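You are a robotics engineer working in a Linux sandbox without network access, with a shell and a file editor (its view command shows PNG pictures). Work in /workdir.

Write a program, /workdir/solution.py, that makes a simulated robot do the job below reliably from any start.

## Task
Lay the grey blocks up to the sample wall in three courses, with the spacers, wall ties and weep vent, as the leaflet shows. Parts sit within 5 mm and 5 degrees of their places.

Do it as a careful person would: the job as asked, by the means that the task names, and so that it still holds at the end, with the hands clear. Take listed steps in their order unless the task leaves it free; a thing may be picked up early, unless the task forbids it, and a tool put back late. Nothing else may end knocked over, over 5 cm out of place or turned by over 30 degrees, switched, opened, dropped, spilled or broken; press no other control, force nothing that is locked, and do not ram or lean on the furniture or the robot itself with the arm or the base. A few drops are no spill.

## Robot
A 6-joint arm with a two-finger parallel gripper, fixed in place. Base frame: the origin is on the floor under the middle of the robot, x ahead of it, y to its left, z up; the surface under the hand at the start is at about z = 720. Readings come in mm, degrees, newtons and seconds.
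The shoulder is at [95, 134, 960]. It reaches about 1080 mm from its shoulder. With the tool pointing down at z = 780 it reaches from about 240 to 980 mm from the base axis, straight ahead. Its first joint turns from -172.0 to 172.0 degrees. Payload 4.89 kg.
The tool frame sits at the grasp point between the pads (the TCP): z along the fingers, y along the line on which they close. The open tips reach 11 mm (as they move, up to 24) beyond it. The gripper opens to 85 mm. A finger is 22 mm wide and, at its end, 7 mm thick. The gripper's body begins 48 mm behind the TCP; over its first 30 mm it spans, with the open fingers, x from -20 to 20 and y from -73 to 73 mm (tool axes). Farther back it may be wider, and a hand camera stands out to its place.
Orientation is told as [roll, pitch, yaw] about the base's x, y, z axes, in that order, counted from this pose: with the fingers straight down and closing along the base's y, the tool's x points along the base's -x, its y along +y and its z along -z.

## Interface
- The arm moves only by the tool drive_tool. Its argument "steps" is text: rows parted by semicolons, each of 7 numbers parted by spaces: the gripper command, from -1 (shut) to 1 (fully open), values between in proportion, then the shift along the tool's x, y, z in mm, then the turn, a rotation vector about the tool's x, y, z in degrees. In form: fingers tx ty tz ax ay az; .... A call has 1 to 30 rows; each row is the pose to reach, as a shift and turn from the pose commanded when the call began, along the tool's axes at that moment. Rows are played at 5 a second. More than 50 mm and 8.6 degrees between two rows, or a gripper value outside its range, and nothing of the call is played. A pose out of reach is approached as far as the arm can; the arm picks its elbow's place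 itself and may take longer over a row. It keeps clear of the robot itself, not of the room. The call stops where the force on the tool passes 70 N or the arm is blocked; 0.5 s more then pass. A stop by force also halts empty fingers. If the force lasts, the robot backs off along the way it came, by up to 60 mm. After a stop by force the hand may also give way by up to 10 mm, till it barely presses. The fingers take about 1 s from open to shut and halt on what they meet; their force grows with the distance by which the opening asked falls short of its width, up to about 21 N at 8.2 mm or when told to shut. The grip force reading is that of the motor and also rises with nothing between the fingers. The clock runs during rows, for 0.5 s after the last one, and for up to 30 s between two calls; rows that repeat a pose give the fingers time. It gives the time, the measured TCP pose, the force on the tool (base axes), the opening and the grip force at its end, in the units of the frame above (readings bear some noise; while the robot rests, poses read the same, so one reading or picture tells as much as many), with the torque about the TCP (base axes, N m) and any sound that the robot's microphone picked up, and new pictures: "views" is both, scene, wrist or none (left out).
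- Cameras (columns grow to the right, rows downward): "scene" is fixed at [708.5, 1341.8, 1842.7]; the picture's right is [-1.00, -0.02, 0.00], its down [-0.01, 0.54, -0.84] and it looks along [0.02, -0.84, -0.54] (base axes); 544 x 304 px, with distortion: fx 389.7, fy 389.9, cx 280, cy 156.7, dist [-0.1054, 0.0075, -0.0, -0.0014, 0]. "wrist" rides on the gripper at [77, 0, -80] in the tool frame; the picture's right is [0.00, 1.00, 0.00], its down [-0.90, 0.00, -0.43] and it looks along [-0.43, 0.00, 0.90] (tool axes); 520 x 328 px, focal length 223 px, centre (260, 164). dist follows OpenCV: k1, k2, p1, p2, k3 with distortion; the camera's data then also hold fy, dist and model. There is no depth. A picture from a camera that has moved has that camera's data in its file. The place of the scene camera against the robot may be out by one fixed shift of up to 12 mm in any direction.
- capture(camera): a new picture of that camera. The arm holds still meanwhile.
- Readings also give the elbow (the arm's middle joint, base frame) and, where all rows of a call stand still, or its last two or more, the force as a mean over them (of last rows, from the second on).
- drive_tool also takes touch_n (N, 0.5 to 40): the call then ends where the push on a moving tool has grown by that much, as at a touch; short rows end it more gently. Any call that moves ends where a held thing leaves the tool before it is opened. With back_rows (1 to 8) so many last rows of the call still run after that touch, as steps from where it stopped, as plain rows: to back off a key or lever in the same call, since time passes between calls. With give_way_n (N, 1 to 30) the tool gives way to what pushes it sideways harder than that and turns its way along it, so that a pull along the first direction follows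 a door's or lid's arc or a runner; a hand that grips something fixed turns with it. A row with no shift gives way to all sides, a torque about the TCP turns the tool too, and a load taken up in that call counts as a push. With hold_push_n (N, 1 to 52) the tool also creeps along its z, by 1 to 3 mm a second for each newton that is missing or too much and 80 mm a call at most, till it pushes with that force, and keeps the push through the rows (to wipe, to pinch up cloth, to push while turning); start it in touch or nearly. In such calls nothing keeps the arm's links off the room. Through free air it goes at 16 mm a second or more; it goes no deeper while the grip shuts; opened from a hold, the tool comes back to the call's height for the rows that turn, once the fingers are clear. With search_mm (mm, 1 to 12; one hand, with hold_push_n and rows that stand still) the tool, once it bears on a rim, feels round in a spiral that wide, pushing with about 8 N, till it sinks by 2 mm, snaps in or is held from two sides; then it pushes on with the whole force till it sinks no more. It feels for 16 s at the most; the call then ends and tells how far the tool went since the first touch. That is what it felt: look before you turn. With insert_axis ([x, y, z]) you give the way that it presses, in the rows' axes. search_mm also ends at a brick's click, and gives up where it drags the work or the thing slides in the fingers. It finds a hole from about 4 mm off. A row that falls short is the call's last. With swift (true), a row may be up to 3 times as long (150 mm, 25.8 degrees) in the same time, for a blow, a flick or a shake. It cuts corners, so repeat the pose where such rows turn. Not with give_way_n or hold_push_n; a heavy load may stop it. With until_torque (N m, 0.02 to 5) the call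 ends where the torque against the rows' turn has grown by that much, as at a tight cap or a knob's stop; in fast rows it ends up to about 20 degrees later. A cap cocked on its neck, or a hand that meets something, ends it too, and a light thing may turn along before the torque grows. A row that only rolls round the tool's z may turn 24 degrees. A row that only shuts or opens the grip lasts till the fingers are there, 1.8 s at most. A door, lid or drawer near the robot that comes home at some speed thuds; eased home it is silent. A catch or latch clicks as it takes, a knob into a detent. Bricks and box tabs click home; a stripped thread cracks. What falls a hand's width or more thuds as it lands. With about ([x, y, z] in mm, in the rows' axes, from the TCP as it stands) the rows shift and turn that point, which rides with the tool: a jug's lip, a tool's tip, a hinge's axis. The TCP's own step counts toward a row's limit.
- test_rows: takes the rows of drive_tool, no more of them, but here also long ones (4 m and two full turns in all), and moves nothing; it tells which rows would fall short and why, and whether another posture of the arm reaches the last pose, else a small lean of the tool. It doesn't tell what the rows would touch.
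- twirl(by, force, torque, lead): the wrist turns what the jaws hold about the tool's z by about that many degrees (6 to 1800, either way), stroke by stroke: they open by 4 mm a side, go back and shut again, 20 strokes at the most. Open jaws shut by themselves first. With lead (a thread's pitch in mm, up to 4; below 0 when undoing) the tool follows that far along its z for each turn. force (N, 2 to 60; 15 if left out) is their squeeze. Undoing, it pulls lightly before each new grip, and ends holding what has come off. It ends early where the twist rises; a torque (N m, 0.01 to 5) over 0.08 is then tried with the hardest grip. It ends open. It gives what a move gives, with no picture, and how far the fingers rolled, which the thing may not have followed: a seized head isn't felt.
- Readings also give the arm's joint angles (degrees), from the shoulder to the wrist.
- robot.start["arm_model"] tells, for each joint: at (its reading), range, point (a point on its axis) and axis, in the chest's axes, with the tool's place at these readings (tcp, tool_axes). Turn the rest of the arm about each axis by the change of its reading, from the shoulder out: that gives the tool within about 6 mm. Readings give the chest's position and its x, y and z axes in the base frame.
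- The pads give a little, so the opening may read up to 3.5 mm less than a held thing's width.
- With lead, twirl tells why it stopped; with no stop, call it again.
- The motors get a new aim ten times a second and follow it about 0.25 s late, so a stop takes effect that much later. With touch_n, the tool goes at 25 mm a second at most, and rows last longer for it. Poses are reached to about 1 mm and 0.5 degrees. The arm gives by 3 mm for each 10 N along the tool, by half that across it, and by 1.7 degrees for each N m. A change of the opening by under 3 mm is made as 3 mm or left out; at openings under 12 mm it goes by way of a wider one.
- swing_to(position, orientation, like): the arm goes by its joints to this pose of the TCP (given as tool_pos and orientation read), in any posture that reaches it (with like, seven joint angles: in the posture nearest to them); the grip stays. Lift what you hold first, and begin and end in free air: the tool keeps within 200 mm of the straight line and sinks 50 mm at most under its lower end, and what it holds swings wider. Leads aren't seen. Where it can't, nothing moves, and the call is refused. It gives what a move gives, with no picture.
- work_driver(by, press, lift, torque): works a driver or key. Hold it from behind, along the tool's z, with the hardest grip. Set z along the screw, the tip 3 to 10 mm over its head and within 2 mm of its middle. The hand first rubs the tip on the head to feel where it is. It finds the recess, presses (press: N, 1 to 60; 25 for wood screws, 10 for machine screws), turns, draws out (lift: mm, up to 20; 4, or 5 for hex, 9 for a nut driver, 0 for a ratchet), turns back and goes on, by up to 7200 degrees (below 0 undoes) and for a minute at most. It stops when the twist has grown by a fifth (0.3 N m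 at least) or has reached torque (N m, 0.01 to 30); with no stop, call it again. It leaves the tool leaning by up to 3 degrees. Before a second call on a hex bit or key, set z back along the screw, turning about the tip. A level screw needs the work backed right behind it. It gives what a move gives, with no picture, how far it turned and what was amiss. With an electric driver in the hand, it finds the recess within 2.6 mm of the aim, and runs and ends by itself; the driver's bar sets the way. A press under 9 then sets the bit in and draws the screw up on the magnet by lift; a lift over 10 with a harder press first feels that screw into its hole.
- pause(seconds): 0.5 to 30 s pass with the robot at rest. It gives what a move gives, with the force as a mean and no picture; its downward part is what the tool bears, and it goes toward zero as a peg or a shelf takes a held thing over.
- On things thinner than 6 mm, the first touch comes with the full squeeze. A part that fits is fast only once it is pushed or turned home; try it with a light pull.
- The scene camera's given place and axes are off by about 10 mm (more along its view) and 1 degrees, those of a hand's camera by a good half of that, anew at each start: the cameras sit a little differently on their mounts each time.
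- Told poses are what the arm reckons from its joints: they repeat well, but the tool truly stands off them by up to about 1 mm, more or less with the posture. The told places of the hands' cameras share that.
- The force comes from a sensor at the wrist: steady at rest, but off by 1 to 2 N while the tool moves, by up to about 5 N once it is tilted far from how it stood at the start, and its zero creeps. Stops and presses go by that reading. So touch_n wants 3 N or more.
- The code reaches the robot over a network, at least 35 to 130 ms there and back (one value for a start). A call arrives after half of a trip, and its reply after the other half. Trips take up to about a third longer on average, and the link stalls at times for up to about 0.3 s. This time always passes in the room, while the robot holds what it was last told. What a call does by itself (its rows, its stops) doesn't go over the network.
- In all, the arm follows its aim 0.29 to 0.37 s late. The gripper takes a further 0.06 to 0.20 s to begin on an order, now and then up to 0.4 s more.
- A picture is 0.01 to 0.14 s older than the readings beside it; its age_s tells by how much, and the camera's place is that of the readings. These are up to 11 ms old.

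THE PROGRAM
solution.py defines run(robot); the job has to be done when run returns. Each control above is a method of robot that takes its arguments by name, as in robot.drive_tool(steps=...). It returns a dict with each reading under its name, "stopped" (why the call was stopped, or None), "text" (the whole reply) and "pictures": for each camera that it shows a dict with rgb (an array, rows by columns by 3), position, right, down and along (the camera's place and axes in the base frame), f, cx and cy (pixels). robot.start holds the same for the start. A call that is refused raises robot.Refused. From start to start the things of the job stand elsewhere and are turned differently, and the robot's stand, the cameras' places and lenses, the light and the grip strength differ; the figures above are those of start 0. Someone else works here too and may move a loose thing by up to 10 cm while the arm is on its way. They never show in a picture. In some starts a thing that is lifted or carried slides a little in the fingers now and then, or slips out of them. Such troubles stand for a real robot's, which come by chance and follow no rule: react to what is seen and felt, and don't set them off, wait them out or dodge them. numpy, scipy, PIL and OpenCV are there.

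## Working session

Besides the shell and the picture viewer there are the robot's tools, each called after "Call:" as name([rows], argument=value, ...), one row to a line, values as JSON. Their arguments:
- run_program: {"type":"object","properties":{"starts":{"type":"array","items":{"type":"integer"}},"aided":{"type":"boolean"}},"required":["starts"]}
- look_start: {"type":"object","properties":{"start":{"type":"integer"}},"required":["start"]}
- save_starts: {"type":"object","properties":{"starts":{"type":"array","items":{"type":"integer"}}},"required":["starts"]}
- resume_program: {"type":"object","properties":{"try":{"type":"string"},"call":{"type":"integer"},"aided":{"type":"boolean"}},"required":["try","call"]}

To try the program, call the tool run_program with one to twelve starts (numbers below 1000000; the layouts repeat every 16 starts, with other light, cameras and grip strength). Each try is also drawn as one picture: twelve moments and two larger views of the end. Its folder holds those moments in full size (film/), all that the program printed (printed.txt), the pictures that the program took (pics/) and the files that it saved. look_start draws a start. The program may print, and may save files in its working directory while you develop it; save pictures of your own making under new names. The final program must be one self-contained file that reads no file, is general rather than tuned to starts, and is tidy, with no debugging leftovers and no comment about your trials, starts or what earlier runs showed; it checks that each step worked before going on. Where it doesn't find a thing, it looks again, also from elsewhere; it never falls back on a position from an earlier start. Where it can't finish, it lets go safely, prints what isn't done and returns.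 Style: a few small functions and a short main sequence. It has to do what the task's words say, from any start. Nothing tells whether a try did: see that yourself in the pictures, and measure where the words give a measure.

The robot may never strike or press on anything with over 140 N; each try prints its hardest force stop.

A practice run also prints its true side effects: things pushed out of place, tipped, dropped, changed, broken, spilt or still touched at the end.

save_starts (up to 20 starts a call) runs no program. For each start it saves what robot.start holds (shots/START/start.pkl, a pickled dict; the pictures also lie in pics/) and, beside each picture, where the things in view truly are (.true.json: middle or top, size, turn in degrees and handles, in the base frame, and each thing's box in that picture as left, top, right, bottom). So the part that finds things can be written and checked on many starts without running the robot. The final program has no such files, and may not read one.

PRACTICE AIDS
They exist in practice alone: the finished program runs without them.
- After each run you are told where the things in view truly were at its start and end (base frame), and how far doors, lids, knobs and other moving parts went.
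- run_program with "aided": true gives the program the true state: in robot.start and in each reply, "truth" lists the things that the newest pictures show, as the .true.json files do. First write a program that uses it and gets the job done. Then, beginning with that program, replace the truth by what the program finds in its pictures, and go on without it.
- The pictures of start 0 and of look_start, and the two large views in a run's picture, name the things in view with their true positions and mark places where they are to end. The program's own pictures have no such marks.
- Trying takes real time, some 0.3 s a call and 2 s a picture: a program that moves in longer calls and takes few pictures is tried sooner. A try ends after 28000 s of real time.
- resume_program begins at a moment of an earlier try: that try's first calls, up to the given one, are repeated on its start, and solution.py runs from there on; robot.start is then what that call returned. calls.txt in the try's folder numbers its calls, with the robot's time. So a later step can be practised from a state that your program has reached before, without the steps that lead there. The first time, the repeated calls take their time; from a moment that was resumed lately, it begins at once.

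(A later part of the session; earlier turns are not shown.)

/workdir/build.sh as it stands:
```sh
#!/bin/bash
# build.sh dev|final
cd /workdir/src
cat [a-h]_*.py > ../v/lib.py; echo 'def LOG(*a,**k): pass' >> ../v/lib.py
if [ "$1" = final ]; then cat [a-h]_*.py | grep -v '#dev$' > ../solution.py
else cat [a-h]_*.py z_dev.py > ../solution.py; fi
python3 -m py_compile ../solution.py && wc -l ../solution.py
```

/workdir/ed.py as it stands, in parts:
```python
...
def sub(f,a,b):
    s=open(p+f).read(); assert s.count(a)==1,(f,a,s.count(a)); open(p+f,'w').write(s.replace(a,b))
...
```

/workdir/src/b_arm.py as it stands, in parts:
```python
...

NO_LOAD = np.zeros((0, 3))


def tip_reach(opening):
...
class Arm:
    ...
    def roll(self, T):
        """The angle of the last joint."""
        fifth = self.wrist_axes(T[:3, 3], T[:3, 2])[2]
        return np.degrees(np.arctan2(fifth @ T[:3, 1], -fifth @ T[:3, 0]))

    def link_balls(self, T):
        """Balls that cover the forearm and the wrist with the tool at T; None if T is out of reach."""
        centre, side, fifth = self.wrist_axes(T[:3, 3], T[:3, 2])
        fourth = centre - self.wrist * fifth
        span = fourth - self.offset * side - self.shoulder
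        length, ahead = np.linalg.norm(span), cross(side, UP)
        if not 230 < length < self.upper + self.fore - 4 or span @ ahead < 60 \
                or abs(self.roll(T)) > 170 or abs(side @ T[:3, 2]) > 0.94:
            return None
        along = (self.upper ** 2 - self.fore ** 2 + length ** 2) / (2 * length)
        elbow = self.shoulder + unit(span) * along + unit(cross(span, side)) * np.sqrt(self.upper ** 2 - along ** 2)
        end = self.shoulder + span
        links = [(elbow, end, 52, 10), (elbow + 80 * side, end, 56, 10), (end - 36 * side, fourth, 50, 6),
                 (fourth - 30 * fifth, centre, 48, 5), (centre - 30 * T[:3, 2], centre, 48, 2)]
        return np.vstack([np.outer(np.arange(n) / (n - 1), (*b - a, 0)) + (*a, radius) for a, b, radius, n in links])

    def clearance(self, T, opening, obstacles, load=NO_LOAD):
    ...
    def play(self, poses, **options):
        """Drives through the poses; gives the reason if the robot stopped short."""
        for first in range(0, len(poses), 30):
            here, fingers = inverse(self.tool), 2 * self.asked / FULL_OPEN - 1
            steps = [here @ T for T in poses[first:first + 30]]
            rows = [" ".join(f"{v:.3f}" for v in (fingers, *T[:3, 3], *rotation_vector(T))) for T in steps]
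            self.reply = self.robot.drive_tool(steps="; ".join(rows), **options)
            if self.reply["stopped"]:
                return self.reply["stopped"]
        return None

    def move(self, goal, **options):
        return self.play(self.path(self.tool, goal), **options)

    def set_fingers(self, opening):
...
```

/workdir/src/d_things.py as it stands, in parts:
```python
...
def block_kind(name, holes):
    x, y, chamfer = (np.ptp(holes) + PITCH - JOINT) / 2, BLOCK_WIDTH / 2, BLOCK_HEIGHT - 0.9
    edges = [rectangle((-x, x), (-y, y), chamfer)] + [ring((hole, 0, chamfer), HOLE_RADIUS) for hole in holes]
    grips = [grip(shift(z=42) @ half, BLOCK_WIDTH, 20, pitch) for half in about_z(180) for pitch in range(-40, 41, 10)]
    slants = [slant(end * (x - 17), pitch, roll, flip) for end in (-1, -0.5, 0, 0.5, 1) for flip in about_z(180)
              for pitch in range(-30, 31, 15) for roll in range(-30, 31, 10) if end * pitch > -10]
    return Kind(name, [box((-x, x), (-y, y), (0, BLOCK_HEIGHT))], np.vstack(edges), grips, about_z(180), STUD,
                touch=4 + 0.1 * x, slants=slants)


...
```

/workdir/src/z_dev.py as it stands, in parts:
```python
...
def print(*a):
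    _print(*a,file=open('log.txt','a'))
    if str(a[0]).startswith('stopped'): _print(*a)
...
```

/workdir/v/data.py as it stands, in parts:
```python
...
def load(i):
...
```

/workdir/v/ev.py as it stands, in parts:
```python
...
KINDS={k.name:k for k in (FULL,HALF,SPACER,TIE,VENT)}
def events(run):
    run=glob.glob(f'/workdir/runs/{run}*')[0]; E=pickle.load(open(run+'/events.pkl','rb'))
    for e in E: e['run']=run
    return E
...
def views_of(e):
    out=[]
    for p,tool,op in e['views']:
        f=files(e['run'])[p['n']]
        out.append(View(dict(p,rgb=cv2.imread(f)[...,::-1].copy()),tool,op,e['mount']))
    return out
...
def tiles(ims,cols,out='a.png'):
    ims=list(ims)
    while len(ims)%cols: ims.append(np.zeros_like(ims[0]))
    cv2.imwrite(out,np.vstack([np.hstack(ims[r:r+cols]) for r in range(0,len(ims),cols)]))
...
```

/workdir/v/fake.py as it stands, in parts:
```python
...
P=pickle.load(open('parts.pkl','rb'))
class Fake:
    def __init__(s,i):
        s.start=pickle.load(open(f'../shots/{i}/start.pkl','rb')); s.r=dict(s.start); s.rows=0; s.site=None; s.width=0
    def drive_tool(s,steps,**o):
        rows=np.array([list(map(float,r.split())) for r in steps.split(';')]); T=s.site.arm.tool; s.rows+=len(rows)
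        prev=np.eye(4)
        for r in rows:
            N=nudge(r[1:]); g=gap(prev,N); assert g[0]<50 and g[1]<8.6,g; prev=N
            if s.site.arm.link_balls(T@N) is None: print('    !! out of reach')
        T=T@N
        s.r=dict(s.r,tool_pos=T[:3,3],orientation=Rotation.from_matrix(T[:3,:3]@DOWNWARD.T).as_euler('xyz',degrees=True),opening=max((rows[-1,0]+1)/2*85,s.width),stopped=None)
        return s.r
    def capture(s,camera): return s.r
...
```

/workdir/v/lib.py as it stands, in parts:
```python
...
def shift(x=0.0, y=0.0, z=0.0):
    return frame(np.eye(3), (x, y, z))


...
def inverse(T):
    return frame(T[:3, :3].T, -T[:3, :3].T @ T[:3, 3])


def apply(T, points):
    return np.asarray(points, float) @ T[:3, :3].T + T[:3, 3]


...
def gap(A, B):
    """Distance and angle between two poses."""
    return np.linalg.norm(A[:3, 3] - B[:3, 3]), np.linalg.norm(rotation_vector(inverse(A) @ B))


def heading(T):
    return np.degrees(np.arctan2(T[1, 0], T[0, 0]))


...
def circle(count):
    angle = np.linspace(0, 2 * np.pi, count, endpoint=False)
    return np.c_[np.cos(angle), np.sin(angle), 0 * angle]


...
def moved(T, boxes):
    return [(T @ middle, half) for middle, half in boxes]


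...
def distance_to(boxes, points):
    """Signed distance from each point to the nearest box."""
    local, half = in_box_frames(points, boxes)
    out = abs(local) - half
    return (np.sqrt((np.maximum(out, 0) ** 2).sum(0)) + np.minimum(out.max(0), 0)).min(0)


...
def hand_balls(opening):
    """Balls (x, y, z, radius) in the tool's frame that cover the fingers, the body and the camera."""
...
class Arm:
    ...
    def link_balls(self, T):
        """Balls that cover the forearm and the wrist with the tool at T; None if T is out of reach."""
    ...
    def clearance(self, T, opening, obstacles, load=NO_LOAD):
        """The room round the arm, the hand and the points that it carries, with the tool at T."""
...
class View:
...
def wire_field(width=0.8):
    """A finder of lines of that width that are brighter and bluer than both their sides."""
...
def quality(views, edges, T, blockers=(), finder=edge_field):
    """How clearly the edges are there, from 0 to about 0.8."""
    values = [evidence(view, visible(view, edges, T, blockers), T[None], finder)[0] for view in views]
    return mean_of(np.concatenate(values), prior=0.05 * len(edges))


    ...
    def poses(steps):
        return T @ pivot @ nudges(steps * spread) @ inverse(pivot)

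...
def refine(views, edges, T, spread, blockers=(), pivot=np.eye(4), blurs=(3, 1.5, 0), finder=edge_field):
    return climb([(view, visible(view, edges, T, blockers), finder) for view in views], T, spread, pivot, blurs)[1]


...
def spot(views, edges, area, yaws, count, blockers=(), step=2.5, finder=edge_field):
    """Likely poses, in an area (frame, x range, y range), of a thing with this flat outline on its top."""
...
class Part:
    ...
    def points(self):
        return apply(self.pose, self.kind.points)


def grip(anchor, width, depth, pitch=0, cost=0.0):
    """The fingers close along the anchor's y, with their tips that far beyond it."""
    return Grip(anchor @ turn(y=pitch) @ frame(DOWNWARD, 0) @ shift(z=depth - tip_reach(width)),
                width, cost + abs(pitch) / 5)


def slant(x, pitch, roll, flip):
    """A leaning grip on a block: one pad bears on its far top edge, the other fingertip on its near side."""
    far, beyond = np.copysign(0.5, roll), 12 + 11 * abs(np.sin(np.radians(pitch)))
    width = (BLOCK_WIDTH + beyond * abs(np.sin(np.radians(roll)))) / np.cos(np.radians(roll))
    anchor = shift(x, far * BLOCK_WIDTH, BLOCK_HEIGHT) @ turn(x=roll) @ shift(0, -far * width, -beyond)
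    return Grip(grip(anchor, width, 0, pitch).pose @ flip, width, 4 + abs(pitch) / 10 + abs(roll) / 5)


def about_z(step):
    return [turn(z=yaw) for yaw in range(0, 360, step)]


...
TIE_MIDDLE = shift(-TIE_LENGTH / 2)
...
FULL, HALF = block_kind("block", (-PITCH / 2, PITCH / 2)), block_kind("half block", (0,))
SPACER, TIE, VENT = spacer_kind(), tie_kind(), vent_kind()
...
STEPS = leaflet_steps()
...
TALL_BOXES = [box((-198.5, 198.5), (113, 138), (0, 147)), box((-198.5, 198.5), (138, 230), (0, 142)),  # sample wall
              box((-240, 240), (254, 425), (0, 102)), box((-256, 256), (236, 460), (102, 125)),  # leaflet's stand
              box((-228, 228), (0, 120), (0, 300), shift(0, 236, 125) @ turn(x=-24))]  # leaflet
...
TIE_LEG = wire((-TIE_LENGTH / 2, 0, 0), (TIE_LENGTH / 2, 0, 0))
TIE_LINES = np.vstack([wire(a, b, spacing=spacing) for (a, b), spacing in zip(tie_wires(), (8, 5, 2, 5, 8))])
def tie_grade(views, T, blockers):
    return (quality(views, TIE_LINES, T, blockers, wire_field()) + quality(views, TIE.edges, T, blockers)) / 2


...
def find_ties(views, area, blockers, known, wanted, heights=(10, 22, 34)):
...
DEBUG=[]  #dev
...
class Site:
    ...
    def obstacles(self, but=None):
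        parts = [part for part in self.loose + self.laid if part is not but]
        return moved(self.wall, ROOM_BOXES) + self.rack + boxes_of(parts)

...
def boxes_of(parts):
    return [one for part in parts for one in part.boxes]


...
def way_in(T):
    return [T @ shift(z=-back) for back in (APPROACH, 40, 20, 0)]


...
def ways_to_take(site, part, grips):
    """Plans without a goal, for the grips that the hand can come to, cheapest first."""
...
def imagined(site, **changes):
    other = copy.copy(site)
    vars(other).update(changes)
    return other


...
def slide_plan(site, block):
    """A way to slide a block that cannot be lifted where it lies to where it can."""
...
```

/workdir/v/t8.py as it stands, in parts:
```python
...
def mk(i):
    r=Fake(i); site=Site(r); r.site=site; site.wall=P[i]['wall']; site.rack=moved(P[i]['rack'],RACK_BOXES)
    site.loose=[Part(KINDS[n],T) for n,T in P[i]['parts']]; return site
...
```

View /workdir/v/a.png

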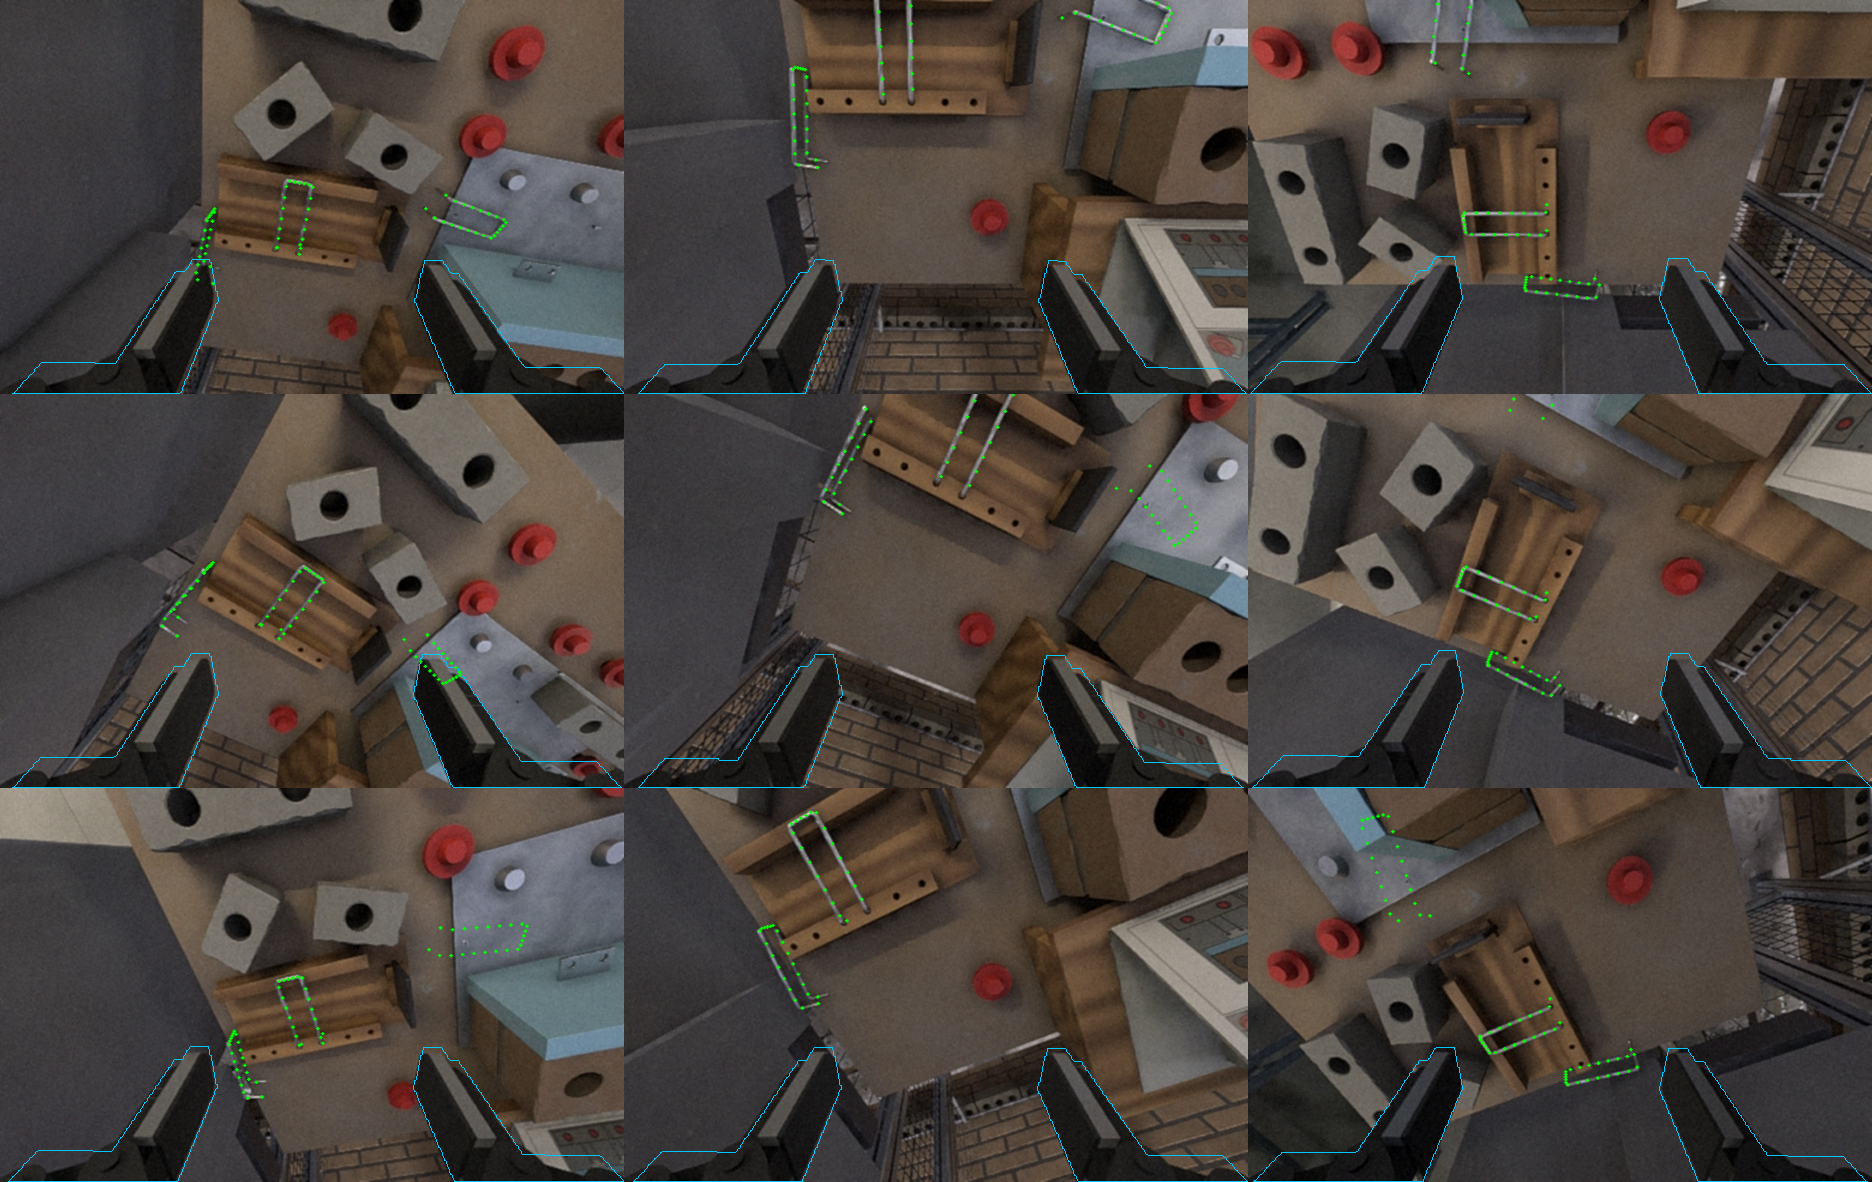

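```bash
cd /workdir && ./build.sh dev && cd v && cat data.py | head -30; cat > t9.py <<'E'
from ev import *
import lib
E=events('018_start42'); S=[e for e in E if e['tag']=='survey']
P=pickle.load(open('parts.pkl','rb'))
T0=[T for n,T in P[10]['parts'] if n=='tie'][1]
for e in S[:4]:
    V=views_of(e); w=e['wall']; area=(w,(-590,590),(-260,440)); 
    known=[Part(KINDS[n],T) for n,T in e['loose']+e['laid'] if n not in('tie','vent')]
    bl=moved(w,TALL_BOXES)+boxes_of([p for p in known if p.kind is not SPACER])
    T=refine(V,TIE_LINES,T0,(4,2,3,6,3,2),bl,TIE_MIDDLE,(1.5,0),wire_field())
    print(e['n'],'true grade',tie_grade(V,T,bl),quality(V,TIE_LINES,T,bl,wire_field()),quality(V,TIE.edges,T,bl),Part(TIE,T).points[:,2].min()-w[2,3])
    legs=[(z,U@shift(z=z)) for z in (10,22,34) for U in spot(V,TIE_LEG+z*np.eye(13)[2],area,range(0,180,5),20,bl,finder=wire_field())]
    legs=sorted(((quality(V,TIE_LEG,U,bl,wire_field()),z,U) for z,U in legs),key=lambda x:-x[0])
    for k,(q,z,U) in enumerate(legs):
        if distance_to(Part(TIE,T).boxes,U[None,:3,3]).min()<30: print('   leg',k,round(q,2),z,apply(inverse(w),U[:3,3]).round(),round(heading(inverse(w)@U)))
    DEBUG.clear(); find_ties(V,area,bl,known,3); print('   ',[(float(g),apply(inverse(w),Part(TIE,U).points.mean(0)).round().tolist()) for g,U in DEBUG][:8])
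E
python3 t9.py
```

```text
1391 ../solution.py
from lib import *
import pickle,json,glob,time,sys,os
np.set_printoptions(suppress=True,precision=2,linewidth=170)
def load(i):
    p=sorted(glob.glob(f'/workdir/runs/*_start{i}/survey.pkl'))
    if not p: return None
    d=pickle.load(open(p[-1],'rb')); m=d['mount']
    d['views']=[View(a,b,c,m) for a,b,c,_ in d['log']]
    d['truth']={}
    for *_,t in d['log']:
        for x in t or []: d['truth'][(x['name'],tuple(x['centre']))]=x
    return d
def u8(a): return np.clip(np.nan_to_num(a),0,255).astype(np.uint8)[...,::-1].copy()
38 true grade 0.3216244560551412 0.24545917926071117 0.3977897328495712 -2.0760371834207945
   leg 3 0.36 34 [542. 165.  34.] 80
   leg 17 0.21 22 [555. 175.  22.] 80
   leg 26 0.18 10 [568. 178.  10.] 80
   leg 39 0.12 10 [540. 168.  10.] 85
    [(0.53, [425.0, 106.0, 30.0]), (0.48, [195.0, 59.0, 19.0]), (0.35, [530.0, 184.0, 44.0]), (0.27, [10.0, -43.0, 26.0]), (0.26, [-54.0, -41.0, 20.0]), (0.21, [-534.0, 422.0, 42.0]), (0.53, [425.0, 106.0, 30.0]), (0.26, [85.0, -44.0, 30.0])]
102 true grade 0.36089099398421254 0.3033378297830609 0.4184441581853641 -0.38575724407780854
   leg 5 0.29 34 [542. 168.  34.] 80
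   leg 22 0.15 10 [542. 170.  10.] 80
   leg 47 0.07 22 [548. 172.  22.] 80
    [(0.56, [-152.0, -141.0, 14.0]), (0.5, [425.0, 106.0, 30.0]), (0.36, [540.0, 180.0, 19.0]), (0.22, [392.0, 148.0, 40.0]), (0.25, [5.0, -42.0, 22.0]), (0.24, [428.0, 382.0, 50.0]), (0.27, [-581.0, 359.0, 21.0]), (0.24, [428.0, 382.0, 50.0])]
128 true grade 0.366546165252547 0.3074143774551875 0.4256779530499066 -1.127785539745446
   leg 6 0.38 34 [545. 175.  34.] 80
   leg 9 0.34 22 [553. 168.  22.] 80
   leg 24 0.2 10 [562. 173.  10.] 80
    [(0.58, [-145.0, -130.0, 19.0]), (0.56, [-148.0, -130.0, 23.0]), (0.55, [-145.0, -130.0, 30.0]), (0.59, [-154.0, -141.0, 22.0]), (0.53, [425.0, 106.0, 30.0]), (0.37, [541.0, 180.0, 18.0]), (0.23, [-411.0, 428.0, 22.0]), (0.34, [556.0, 159.0, 26.0])]
422 true grade 0.34326169461378087 0.29041930745870576 0.3961040817688559 0.47121629075104465
   leg 1 0.27 34 [542. 165.  34.] 80
   leg 29 0.1 10 [542. 175.  10.] 80
   leg 35 0.09 22 [550. 175.  22.] 75
    [(0.34, [540.0, 179.0, 20.0]), (0.21, [462.0, 30.0, 43.0]), (0.23, [373.0, 148.0, 40.0]), (0.2, [543.0, -69.0, 18.0]), (0.24, [440.0, 414.0, 25.0]), (0.25, [360.0, 386.0, 45.0]), (0.22, [417.0, 387.0, 44.0]), (0.24, [357.0, 386.0, 45.0])]
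```

```bash
cd /workdir && grep -l "out of reach" runs/*/calls.txt | head; tail -3 runs/018_start42/calls.txt | cut -c1-200; cd v; grep -n "" ../runs/018_start34/log.txt | sed -n 8,60p | cut -c1-170
```

```text
687 1310.1 s drive_tool
688 1310.2 s capture
689 1312.9 s drive_tool
8:[56 t117] down None [ 0.4 -0.3  1.7]
9:[59 t122] plan set aside spacer [-76. -54.   0.] cost 6.2 open 76 tilt 0 to [  60. -170.    0.]
10:[61 t132] confirm spacer q0.38 at -76.3 -54.0 0.0 | 0.0 0.0 135.0 d 0.2 -0.3 0.0 0.0 0.0 0.0 ERR [ 1.2 -0.   0.1] yaw 37.0 tilt 0
11:[64 t136] confirm spacer q0.35 at -76.2 -54.0 0.0 | 0.0 0.0 135.0 d -0.1 -0.1 0.0 0.0 0.0 0.0 ERR [1.3 0.  0.1] yaw 37.0 tilt 0
12:[65 t138] shut 50.0 of 50
13:[68 t144] held spacer q0.26 at 60.8 -170.1 70.5 | 0.5 0.7 90.1 d -0.2 -0.8 0.3 0.6 1.0 0.0 ERR [1.2 0.1 0.6] yaw 37.1 tilt 1
14:[71 t150] down stopped in row 3: the force on the tool changed by as much a [ 0.2 -0.5 -0.2]
15:[74 t154] plan set aside spacer [ 68. -54.   0.] cost 6.5 open 76 tilt 0 to [ -90. -110.    0.]
16:[76 t162] confirm spacer q0.39 at 67.8 -54.0 0.0 | 0.0 0.0 135.0 d 0.1 0.1 0.0 0.0 0.0 0.0 ERR [ 0.4 -0.7  0.1] yaw 14.0 tilt 0
17:[79 t166] confirm spacer q0.41 at 67.7 -54.2 0.0 | 0.0 0.0 135.0 d -0.0 0.2 0.0 0.0 0.0 0.0 ERR [ 0.2 -0.9  0.1] yaw 14.0 tilt 0
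18:[80 t169] shut 50.0 of 50
19:[83 t174] held spacer q0.28 at -91.5 -110.2 71.2 | 0.4 -1.3 179.7 d 0.4 0.2 0.5 0.3 -1.1 -0.0 ERR [ 0.5 -0.9  0.2] yaw 13.7 tilt 1
20:[86 t179] down stopped in row 3: the force on the tool changed by as much a [ 0.2  0.9 -0.6]
21:[89 t183] plan lay block [-412.   72.    0.] cost 0.1 open 82 tilt 0 to [-102.    0.    8.]
22:[92 t192] confirm block q0.56 at -411.5 72.5 0.0 | 0.0 0.0 0.4 d 0.5 0.2 0.0 0.0 0.0 -0.1 ERR [0.4 0.  0.9] yaw 0.4 tilt 0
23:[95 t196] confirm block q0.54 at -411.8 72.4 0.0 | 0.0 0.0 0.6 d -0.2 -0.1 0.0 0.0 0.0 0.2 ERR [ 0.2 -0.1  0.9] yaw 0.6 tilt 0
24:[96 t199] shut 56.0 of 56
25:[99 t205] held block q0.43 at -101.7 -0.4 69.1 | -0.2 0.7 0.3 d -0.0 -0.2 -0.1 -0.1 0.4 0.2 ERR [ 0.2 -0.   0. ] yaw 0.3 tilt 0
26:[102 t210] down stopped in row 1: the force on the tool changed by as much a [  0.1  -1.5 -15.2]
27:[104 t211] held block q0.21 at -111.1 0.5 21.7 | 0.3 12.9 0.2 d -9.4 -0.3 -1.2 0.0 12.9 0.1 ERR [-2.4 -0.  12.9] yaw 0.2 tilt 0
28:[106 t213] held block q0.26 at -112.7 -0.3 31.4 | -0.2 13.8 0.1 d -11.8 -0.0 -2.5 -0.1 14.1 0.0 ERR [-4.4  0.1 11.5] yaw 0.0 tilt 1
29:[109 t218] down stopped in row 2: the force on the tool changed by as much a [  1.    0.1 -14.8]
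30:[111 t219] held block q0.22 at -117.3 0.2 29.4 | 0.0 22.0 -0.3 d -16.6 0.2 6.6 -0.1 22.0 -0.3 ERR [-5.1  0.4 19.2] yaw -0.3 tilt 0
31:[113 t221] held block q0.22 at -111.0 0.0 29.1 | -0.3 12.3 -0.3 d -8.1 -0.1 -1.3 -0.2 12.0 -0.2 ERR [-1.9  0.4 13.3] yaw -0.3 tilt 0
32:[116 t226] down stopped in row 2: the force on the tool changed by as much a [ -0.5  -0.1 -14.8]
33:[118 t228] held block q0.26 at -96.5 0.2 10.7 | -0.1 -2.0 0.5 d 3.6 0.1 -12.1 -0.2 -1.9 0.5 ERR [ 3.3 -0.2  2.6] yaw 0.5 tilt 0
34:[120 t230] held block q0.23 at -115.9 -0.1 34.9 | -0.5 20.4 -0.4 d -15.9 0.0 4.6 -0.1 20.6 -0.3 ERR [-5.8  0.4 18. ] yaw -0.4 tilt 0
35:[123 t235] down stopped in row 2: the force on the tool changed by as much a [  0.3   0.3 -14.8]
36:[125 t236] held block q0.23 at -112.0 -0.5 21.5 | 0.2 12.4 0.1 d -8.6 -0.3 -1.3 0.0 12.5 -0.0 ERR [-2.9 -0.3 12.7] yaw 0.1 tilt 0
37:[127 t238] held block q0.43 at -102.5 -0.9 14.6 | -0.6 0.5 -0.1 d -0.2 -0.5 -15.1 -0.5 0.2 -0.2 ERR [ 0.6 -0.3  0.4] yaw -0.1 tilt 1
38:[130 t244] down stopped in row 3: the force on the tool changed by as much a [0.3 0.2 0.4]
39:[132 t245] held block q0.53 at -101.1 1.4 7.6 | -0.3 0.2 0.1 d 0.2 -0.2 -0.0 -0.0 0.1 0.1 ERR [ 0.5  0.4 -0.5] yaw 0.1 tilt 0
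40:[135 t248] confirm block q0.56 at -101.0 1.1 8.3 | 0.0 0.0 -0.0 d 0.6 1.1 0.3 0.0 0.0 -0.0 ERR [ 0.6 -0.   1.2] yaw -0.0 tilt 0
41:[135 t248] plan lay block [ 407. -147.    0.] cost 0.2 open 82 tilt 0 to [102.   0.   8.]
42:[137 t253] confirm block q0.52 at 407.5 -147.0 0.0 | 0.0 0.0 3.0 d 0.0 0.4 0.0 0.0 0.0 -0.0 ERR [1.3 0.3 0.9] yaw -0.1 tilt 0
43:[140 t257] confirm block q0.47 at 407.4 -147.1 0.0 | 0.0 0.0 3.2 d -0.1 -0.2 0.0 0.0 0.0 0.3 ERR [1.2 0.1 0.9] yaw 0.2 tilt 0
44:[141 t259] shut 56.0 of 56
45:[144 t265] held block q0.47 at 100.8 -0.4 69.0 | -0.2 0.1 0.1 d -0.0 -0.4 0.1 0.0 0.1 -0.1 ERR [ 0.1 -0.1  0.9] yaw 0.1 tilt 0
46:[147 t270] down stopped in row 3: the force on the tool changed by as much a [-0.8 -0.  -0.2]
47:[149 t271] held block q0.49 at 100.4 0.6 7.8 | 0.1 0.3 0.2 d -0.2 0.5 -0.4 -0.0 0.0 0.1 ERR [ 0.5  0.1 -0.3] yaw 0.2 tilt 0
48:[152 t275] confirm block q0.58 at 100.9 0.7 8.3 | 0.0 0.0 0.0 d -0.7 0.7 0.3 0.0 0.0 0.0 ERR [0.9 0.2 1.2] yaw 0.0 tilt 0
49:[159 t290] confirm vent q0.53 at 290.3 100.1 3.9 | -0.1 0.1 89.6 d -0.3 -0.4 0.0 -0.1 0.1 -0.8 ERR [-50.9 117.3   7.4] yaw -18.4 tilt 0
50:[159 t290] plan lay vent [290. 100.   4.] cost 1.1 open 33 tilt 0 to [-0.  6.  8.]
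51:[161 t294] confirm vent q0.45 at 290.2 100.1 3.9 | -0.1 0.1 89.9 d 0.0 0.1 0.0 -0.0 0.0 0.2 ERR [-51.  117.3   7.4] yaw -18.2 tilt 0
52:[164 t298] confirm vent q0.48 at 290.1 99.9 3.9 | -0.1 0.1 89.5 d -0.2 0.1 -0.0 0.0 -0.0 -0.3 ERR [-51.1 117.2   7.4] yaw -18.5 tilt 0
53:[165 t300] shut 6.8 of 7
54:[168 t306] held vent q0.52 at -0.6 8.2 85.8 | 0.2 0.2 90.7 d 0.9 -0.4 -0.0 -0.0 0.1 0.7 ERR [-100.5    7.8   81.3] yaw 0.7 tilt 0
55:[171 t310] down stopped in row 1: the force on the tool changed by as much a [ -0.4   0.1 -55.1]
56:[173 t311] held vent q0.42 at 0.7 6.4 62.9 | -0.5 -0.0 90.2 d 0.0 -0.3 -0.3 -0.2 0.0 0.5 ERR [-99.6   6.   58.4] yaw 0.2 tilt 0
57:[175 t313] held vent q0.57 at -0.4 6.6 76.9 | 0.8 -0.5 90.1 d 0.9 0.6 -0.5 0.5 -0.3 -0.1 ERR [-100.     5.9   72.5] yaw 0.1 tilt 0
58:[178 t317] down stopped in row 2: the force on the tool changed by as much a [  0.1   0.2 -54.1]
59:[180 t318] held vent q0.49 at 0.5 6.2 62.0 | -0.7 -0.1 90.2 d 0.3 -0.6 -0.5 -0.4 -0.2 0.1 ERR [-99.9   5.7  57.6] yaw 0.2 tilt 0
60:[182 t320] held vent q0.59 at -0.8 6.5 77.3 | 1.0 0.2 89.6 d -0.2 0.5 -0.3 0.4 0.0 -0.3 ERR [-100.3    6.1   72.8] yaw -0.4 tilt 0
```

```bash
cd /workdir/v; python3 lg.py 018_start36 400 | cut -c1-330 | head -40; grep " plan .*block" ../runs/018_start36/log.txt | cut -c1-150
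```

```text
== 018_start36 stopped: the
   [38] survey B(-357,-61), B(-361,24), B(-444,-160), B(-362,232), B(423,-149), H(342,-40), H(458,-45), s(232,113), s(227,-128), s(244,-45), s(-190,-120), s(132,-59), s(-66,-103), s(-253,132), s(57,-164), tie(425,152), tie(355,152), tie(525,218,t3), vent(290,100)
   52 held block q0.4 at -100.9 0.6 7.3 | -0.0 -0.1 0.1 d 0.8 0.2 -0.5 0.0 -0.3 -0.1
   [91 t155] down stopped[-0.4  0.  -6.1]
   254 held half block q0.57 at 151.5 1.1 103.0 | -0.1 -0.6 179.7 d 0.7 -0.1 -5.2 0.1 -0.5 0.1
   323 held spacer q0.39 at 151.0 0.6 150.9 | -0.7 -0.8 90.4 d 0.5 0.6 -3.1 -0.7 -0.6 0.2
   looking again: stopped in row 18: the held thing left the tool; the commanded pose is now the measured one
   348 held tie q0.04 at 77.4 98.9 265.6 | -1.3 -0.2 84.1 d -4.3 -0.0 0.6 -0.8 -0.8 0.2
   350 held tie q0.03 at 43.2 -170.2 101.0 | 0.3 -18.2 1.1 d 1.2 -0.2 -1.7 0.8 -2.8 0.8
   [353 t607] down stoppe[-3.  -2.3 -6.9]
   [376] survey B(-362,232), B(423,-150), tie(44,-175,t83)
   382 confirm tie q0.48 at 43.6 -173.2 18.9 | 92.5 -0.3 -1.1 d -0.2 -2.3 -1.6 8.6 -0.5 -0.7
   [382 t656] plan lay tie [  44. -173.   19.] cost 21.7 open 31 tilt 47 to [  0.  95. 134.]
   388 confirm tie q0.33 at 43.6 -173.2 19.1 | 92.5 -1.0 -1.1 d -1.6 1.0 0.0 0.0 -0.0 1.1
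   looking again: the block cannot be taken where it lies
   [437] survey B(-362,232)
   looking again: the block cannot be taken where it lies
   [457] survey B(-362,232)
   looking again: the block cannot be taken where it lies
   [477] survey B(-362,232)
   stopped: the block could not be laid; not laid: block
   min q {'block': 0.4, 'vent': 0.46, 'spacer': 0.27, 'tie': 0.03, 'half block': 0.51}
[38 t57] plan lay block [-361.   24.    0.] cost 2.9 open 65 tilt 0 to [-102.    0.    8.]
[55 t89] plan lay block [-357.  -61.    0.] cost 0.2 open 82 tilt 0 to [102.   0.   8.]
[210 t358] plan lay block [-444. -160.    0.] cost 0.2 open 82 tilt 0 to [ 0.  0. 75.]
[227 t384] plan lay half block [458. -45.   0.] cost 0.0 open 82 tilt 0 to [-152.    0.   75.]
[245 t417] plan lay half block [342. -40.   0.] cost 0.1 open 82 tilt 0 to [152.   0.  75.]
[400 t691] plan lay block [ 423. -150.    0.] cost 0.3 open 82 tilt 0 to [-102.    0.  141.]
```

```bash
cd /workdir && python3 - <<'E'
from ed import *
sub('b_arm.py','''        if not 230 < length < self.upper + self.fore - 4 or span @ ahead < 60 \\
                or abs(self.roll(T)) > 170 or abs(side @ T[:3, 2]) > 0.94:
            return None''','''        if not 230 < length < self.upper + self.fore - 4 or span @ ahead < 60 or ahead[0] < -BACKWARDS \\
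                or abs(self.roll(T)) > 170 or abs(side @ T[:3, 2]) > 0.94:
            return None''')
sub('b_arm.py','''NO_LOAD = np.zeros((0, 3))
''','''NO_LOAD = np.zeros((0, 3))
BACKWARDS = np.sin(np.radians(12))  # swung farther round, the arm meets the robot's body
''')
sub('b_arm.py','''            self.reply = self.robot.drive_tool(steps="; ".join(rows), **options)
            if self.reply["stopped"]:
                return self.reply["stopped"]
        return None
''','''            try:
                self.reply = self.robot.drive_tool(steps="; ".join(rows), **options)
            except self.robot.Refused as refusal:
                return str(refusal)
            if self.reply["stopped"]:
                return self.reply["stopped"]
        return "the arm fell short" if max(gap(self.tool, poses[-1])) > 8 else None
''')
E
./build.sh dev; cd v; sed -i 's/class Fake:/class Fake:\n    class Refused(Exception): pass/' fake.py; cat > t10.py <<'E'
from ev import *
from t8 import *
E=events('018_start36'); e=[e for e in E if e['tag']=='survey'][0]
def state(e,i):
    s=mk(i); s.wall=e['wall']; s.rack=e['rack']; s.loose,s.laid=([Part(KINDS[n],T) for n,T in e[k]] for k in ('loose','laid')); return s
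if __name__=='__main__':
  s=state(e,4); W=inverse(s.wall)
  print('shoulder',apply(W,s.arm.shoulder).round())
  for p in s.loose:
    if p.kind is FULL: print((W@p.pose)[:2,3].round(),round(heading(W@p.pose)),np.linalg.norm((p.pose[:3,3]-s.arm.shoulder)[:2]).round())
  far=[p for p in s.loose if p.kind is FULL and (W@p.pose)[1,3]>200][0]
  for label,laid in (('empty',0),('course0',9),('course1',17)):
    s2=imagined(s,loose=[far],laid=[Part(k,s.wall@T) for k,T in STEPS[:laid]])
    G=[((end,pitch,roll,f),slant(end*(96.85-17),pitch,roll,about_z(180)[f])) for end in (-1.1,-1,-0.75,-0.5,0,0.5,1,1.1) for f in (0,1) for pitch in range(-50,51,10) for roll in range(-45,46,5)]
    pl=ways_to_take(s2,far,[g for _,g in G]); D={id(g):k for k,g in G}
    print(label,len(pl),[(D[id(q.grip)],round(q.cost,1),round(q.grip.width)) for q in pl[:40:3]])
    pl=ways_to_take(s2,far,FULL.slants); print('   now',len(pl),slide_plan(s2,far).cost)
E
python3 t10.py
```

```text
1395 ../solution.py
shoulder [ 254. -633.  240.]
[-357.  -61.] 0 837.0
[-361.   24.] 4 900.0
[-444. -160.] 177 843.0
[-362.  232.] 177 1062.0
[ 423. -149.] 4 512.0
empty 0 []
   now 0 inf
course0 0 []
   now 0 inf
course1 0 []
   now 0 inf
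```

```bash
cd /workdir/v; cat > t11.py <<'E'
from t10 import *
s=state(e,4); W=inverse(s.wall)
far=[p for p in s.loose if p.kind is FULL and (W@p.pose)[1,3]>200][0]
s2=imagined(s,loose=[far]); ob=s2.obstacles(far); a=s.arm
print([ (W@T)[:2,3].round(1) for n,T in P[4]['parts'] if n=='block'], (inverse(P[4]['wall'])@[T for n,T in P[4]['parts'] if n=='block' and (W@T)[1,3]>200][0])[:2,3])
R=[]
for end in (-1.1,-1,-0.75,-0.5,0,0.5,1,1.1):
  for f in (0,1):
    for pitch in range(-50,51,5):
      for roll in range(-45,46,5):
        g=slant(end*(96.85-17),pitch,roll,about_z(180)[f]); T=far.pose@g.pose
        L=a.link_balls(T)
        if L is None or T[2,2]>-0.5: continue
        hand=hand_balls(g.width); 
        dl=distance_to(ob,L[:,:3])-L[:,3]; dh=distance_to(ob,apply(T,hand[:,:3]))-hand[:,3]
        R.append((min(dl.min(),dh.min()),end,f,pitch,roll,round(g.width),dl.min(),dl.argmin(),dh.min(),hand[dh.argmin()].round(),[round(a.clearance(U,min(85,round(g.width+9)),ob)) if a.link_balls(U) is not None else None for U in way_in(T)]))
print(len(R))
for r in sorted(R,key=lambda r:-r[0])[:25]: print(*[round(float(x),1) if isinstance(x,(float,np.floating)) else x for x in r])
E
python3 t11.py; OMP_NUM_THREADS=1 python3 fake.py 4
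```

```text
[array([-355.1,  -61.6]), array([-443. , -160.5]), array([-359.8,   22.7]), array([ 424.6, -150. ]), array([-360.3,  230.1])] [-361.38  230.9 ]
550
3.7 -0.8 1 -15 -25 69 6.2 19 3.7 [-20.  51. -70.   0.] [12, 7, 4, 3]
-0.9 -1 1 -5 -30 72 6.5 19 -0.9 [-20.  69. -49.   0.] [9, 6, -1, -1]
-1.1 -0.8 1 -10 -30 73 -1.1 19 3.6 [-11. -43.  16.   0.] [21, 13, 11, -1]
-3.5 -1.1 1 0 -30 72 11.4 19 -3.5 [-20.  69. -40.   0.] [7, 5, -2, -4]
-3.7 -0.8 1 -20 -25 69 -3.7 19 -3.1 [-20.  51. -70.   0.] [4, 0, -3, -4]
-3.7 -0.8 1 -20 -20 65 13.1 19 -3.7 [-20.  49. -70.   0.] [3, -1, -4, -4]
-4.9 -0.5 1 -20 -25 69 -4.9 19 3.9 [-23.  41. -90.   8.] [22, 14, 14, -5]
-5.7 -1.1 1 0 -35 77 -5.7 20 -3.3 [-20.  71. -40.   0.] [10, 7, 1, -6]
-6.4 -1 1 -10 -30 73 0.3 20 -6.4 [-20.  69. -49.   0.] [2, -1, -7, -7]
-6.5 -1 1 0 -35 77 -6.5 20 -0.7 [-11. -45.  14.   0.] [17, 14, 6, -6]
-7.3 -1 1 -10 -25 68 15.4 19 -7.3 [-20.  51. -58.   0.] [0, -1, -6, -8]
-8.2 -1.1 1 -5 -30 72 7.0 20 -8.2 [-20.  69. -49.   0.] [1, 0, -5, -9]
-8.2 -1 1 -15 -30 73 -7.1 20 -8.2 [-20.  70. -49.   0.] [-1, -5, -9, -10]
-8.4 -1.1 1 -5 -25 68 22.5 19 -8.4 [-20.  50. -49.   0.] [0, -1, -5, -9]
-8.8 -1.1 1 -5 -35 77 -8.8 20 -8.5 [-20.  72. -49.   0.] [7, 1, -3, -9]
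-8.8 -0.8 1 -15 -30 73 -8.8 20 1.7 [-11. -44.  15.   0.] [12, 5, 4, -9]
-9.3 -1.1 1 -15 -30 73 -6.3 20 -9.3 [ -47.    0. -120.    8.] [-3, -12, -10, -10]
-9.5 -1 1 -15 -25 69 7.3 19 -9.5 [-20.  51. -58.   0.] [-4, -5, -10, -11]
-9.9 -1 1 -5 -35 77 -9.9 20 -2.7 [-11. -46.  14.   0.] [11, 7, -1, -10]
-10.1 -1.1 1 -15 -25 69 7.9 19 -10.1 [ -47.    0. -120.    8.] [-6, -10, -10, -11]
-10.2 -0.8 1 -25 -20 66 1.1 19 -10.2 [-20.  49. -70.   0.] [-4, -7, -10, -10]
-10.4 -0.5 0 -15 -30 73 -10.4 19 -9.3 [  85.   -5. -114.   20.] [-5, -15, -14, -10]
-10.4 -0.5 1 -15 -30 73 -10.4 19 1.7 [-11. -44.  15.   0.] [32, 22, 9, -10]
-10.8 -1.1 1 -10 -25 68 15.8 19 -10.8 [-20.  67. -49.   0.] [-5, -6, -10, -9]
-10.8 -1.1 1 -15 -20 65 24.0 19 -10.8 [-20.  49. -58.   0.] [-9, -10, -11, -11]
   1 slide block at [-361.  231.    0.] cost 21.6 gripcost 10.0 open 85 tilt 30
   slide 1 block [-361.  231.] 177 -> [-420.   40.] -158 roll 30 x -80
   16 lay tie at [526. 217.  33.] cost 12.5 gripcost 9.0 open 63 tilt 25
4 laid 19 rows 1700 36s
```

```bash
cd /workdir/v; cat > t12.py <<'E'
from t8 import *
from ev import tiles
ims=[]
for i in (0,3,6,10):
    s=mk(i); a=s.arm; p=s.robot.start['pictures']['scene']
    R=np.c_[p['right'],p['down'],p['along']]; L=a.link_balls(a.tool)
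    loc=(L[:,:3]-p['position'])@R
    K=np.array([[p['f'],0,p['cx']],[0,p.get('fy',p['f']),p['cy']],[0,0,1]]); d=np.array(p.get('dist',[0]*5),float)
    px=cv2.projectPoints(loc,np.zeros(3),np.zeros(3),K,d)[0][:,0]; z=5
    im=cv2.resize(p['rgb'][...,::-1].copy(),None,fx=z,fy=z,interpolation=cv2.INTER_CUBIC); raw=im.copy()
    for k in (0,9,10,19,20,25,26,30,31):
        cv2.circle(im,tuple((px[k]*z).astype(int)),int(L[k,3]*p['f']/loc[k,2]*z),(0,255,0),1)
    c=(px[[0,19,25,30]].mean(0)*z).astype(int); x0,y0=max(c[0]-450,0),max(c[1]-200,0)
    ims.append(cv2.resize(im[y0:y0+400,x0:x0+900],(900,400))); print(i,loc[19,2].round(),p['f']/loc[19,2]*z)
tiles(ims,2)
E
python3 t12.py
```

```text
0 1476.0 1.3205667307318059
3 808.0 1.7491371741220731
6 745.0 1.999260794766839
10 723.0 1.912319817075444
```

View /workdir/v/a.png

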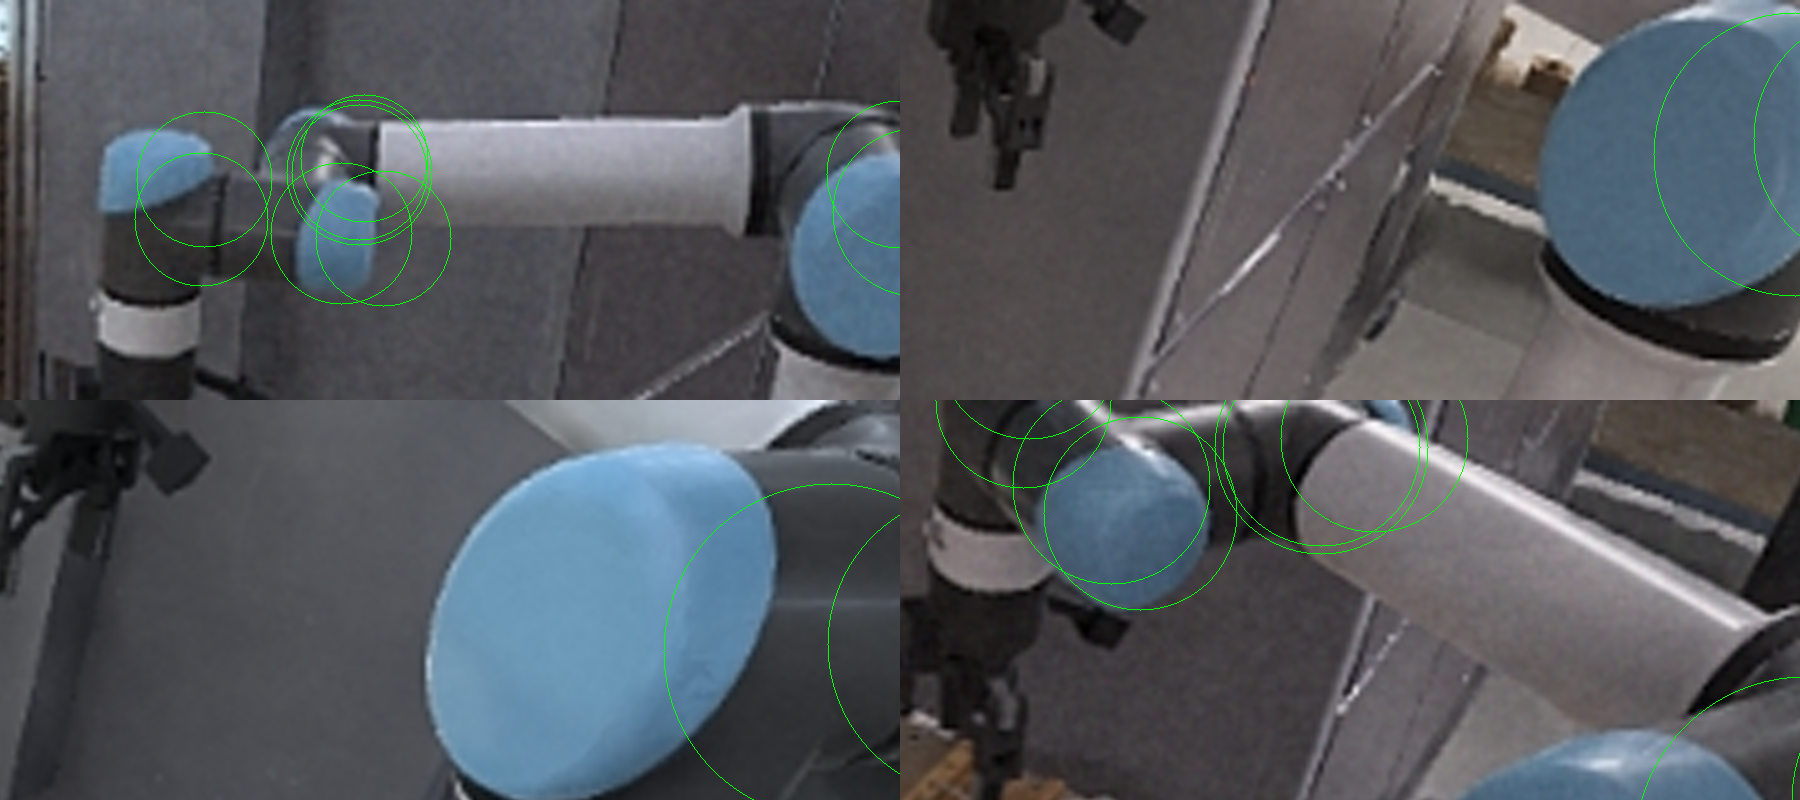

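```bash
cd /workdir && python3 - <<'E'
from ed import *
sub('b_arm.py','''        links = [(elbow, end, 52, 10), (elbow + 80 * side, end, 56, 10), (end - 36 * side, fourth, 50, 6),
                 (fourth - 30 * fifth, centre, 48, 5), (centre - 30 * T[:3, 2], centre, 48, 2)]
        return np.vstack([np.outer(np.arange(n) / (n - 1), (*b - a, 0)) + (*a, radius) for a, b, radius, n in links])
''','''        links = [(elbow, 60, end, 12), (elbow + 80 * side, 60, end, 8), (end - 30 * side, 46, fourth, 7),
                 (fourth - 30 * fifth, 46, centre, 6), (centre - 30 * T[:3, 2], 46, centre, 2)]
        return np.vstack([np.outer(np.arange(n) / (n - 1), (*b - a, 46 - radius)) + (*a, radius)
                          for a, radius, b, n in links])
''')
sub('d_things.py','''    slants = [slant(end * (x - 17), pitch, roll, flip) for end in (-1, -0.5, 0, 0.5, 1) for flip in about_z(180)
              for pitch in range(-30, 31, 15) for roll in range(-30, 31, 10) if end * pitch > -10]
''','''    slants = [slant(end * (x - 17), pitch, roll, flip) for end in np.linspace(-1, 1, 9) for flip in about_z(180)
              for pitch in range(-30, 31, 6) for roll in range(-30, 31, 6) if end * pitch > -10]
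''')
E
./build.sh dev; cd v; python3 t10.py; python3 t11.py | head -8
```

```text
1396 ../solution.py
shoulder [ 254. -633.  240.]
[-357.  -61.] 0 837.0
[-361.   24.] 4 900.0
[-444. -160.] 177 843.0
[-362.  232.] 177 1062.0
[ 423. -149.] 4 512.0
empty 6 [((-0.5, -20, -25, 1), np.float64(18.3), 69), ((-0.75, -10, -30, 1), np.float64(20.2), 73)]
   now 0 inf
course0 6 [((-0.5, -20, -25, 1), np.float64(18.3), 69), ((-0.75, -10, -30, 1), np.float64(20.2), 73)]
   now 0 inf
course1 3 [((-0.75, -10, -30, 1), np.float64(18.5), 73)]
   now 0 inf
[array([-355.1,  -61.6]), array([-443. , -160.5]), array([-359.8,   22.7]), array([ 424.6, -150. ]), array([-360.3,  230.1])] [-361.38  230.9 ]
550
3.9 -0.5 1 -20 -25 69 4.2 20 3.9 [-23.  41. -90.   8.] [22, 14, 14, 4]
3.7 -0.8 1 -15 -25 69 14.6 20 3.7 [-20.  51. -70.   0.] [12, 7, 4, 3]
3.6 -0.8 1 -10 -30 73 3.8 20 3.6 [-11. -43.  16.   0.] [21, 13, 11, 4]
-0.9 -1 1 -5 -30 72 11.3 20 -0.9 [-20.  69. -49.   0.] [9, 6, -1, -1]
-0.9 -1 1 0 -35 77 -0.9 20 -0.7 [-11. -45.  14.   0.] [17, 14, 6, -1]
-3.1 -0.8 1 -20 -25 69 4.4 20 -3.1 [-20.  51. -70.   0.] [4, 0, -3, -3]
```

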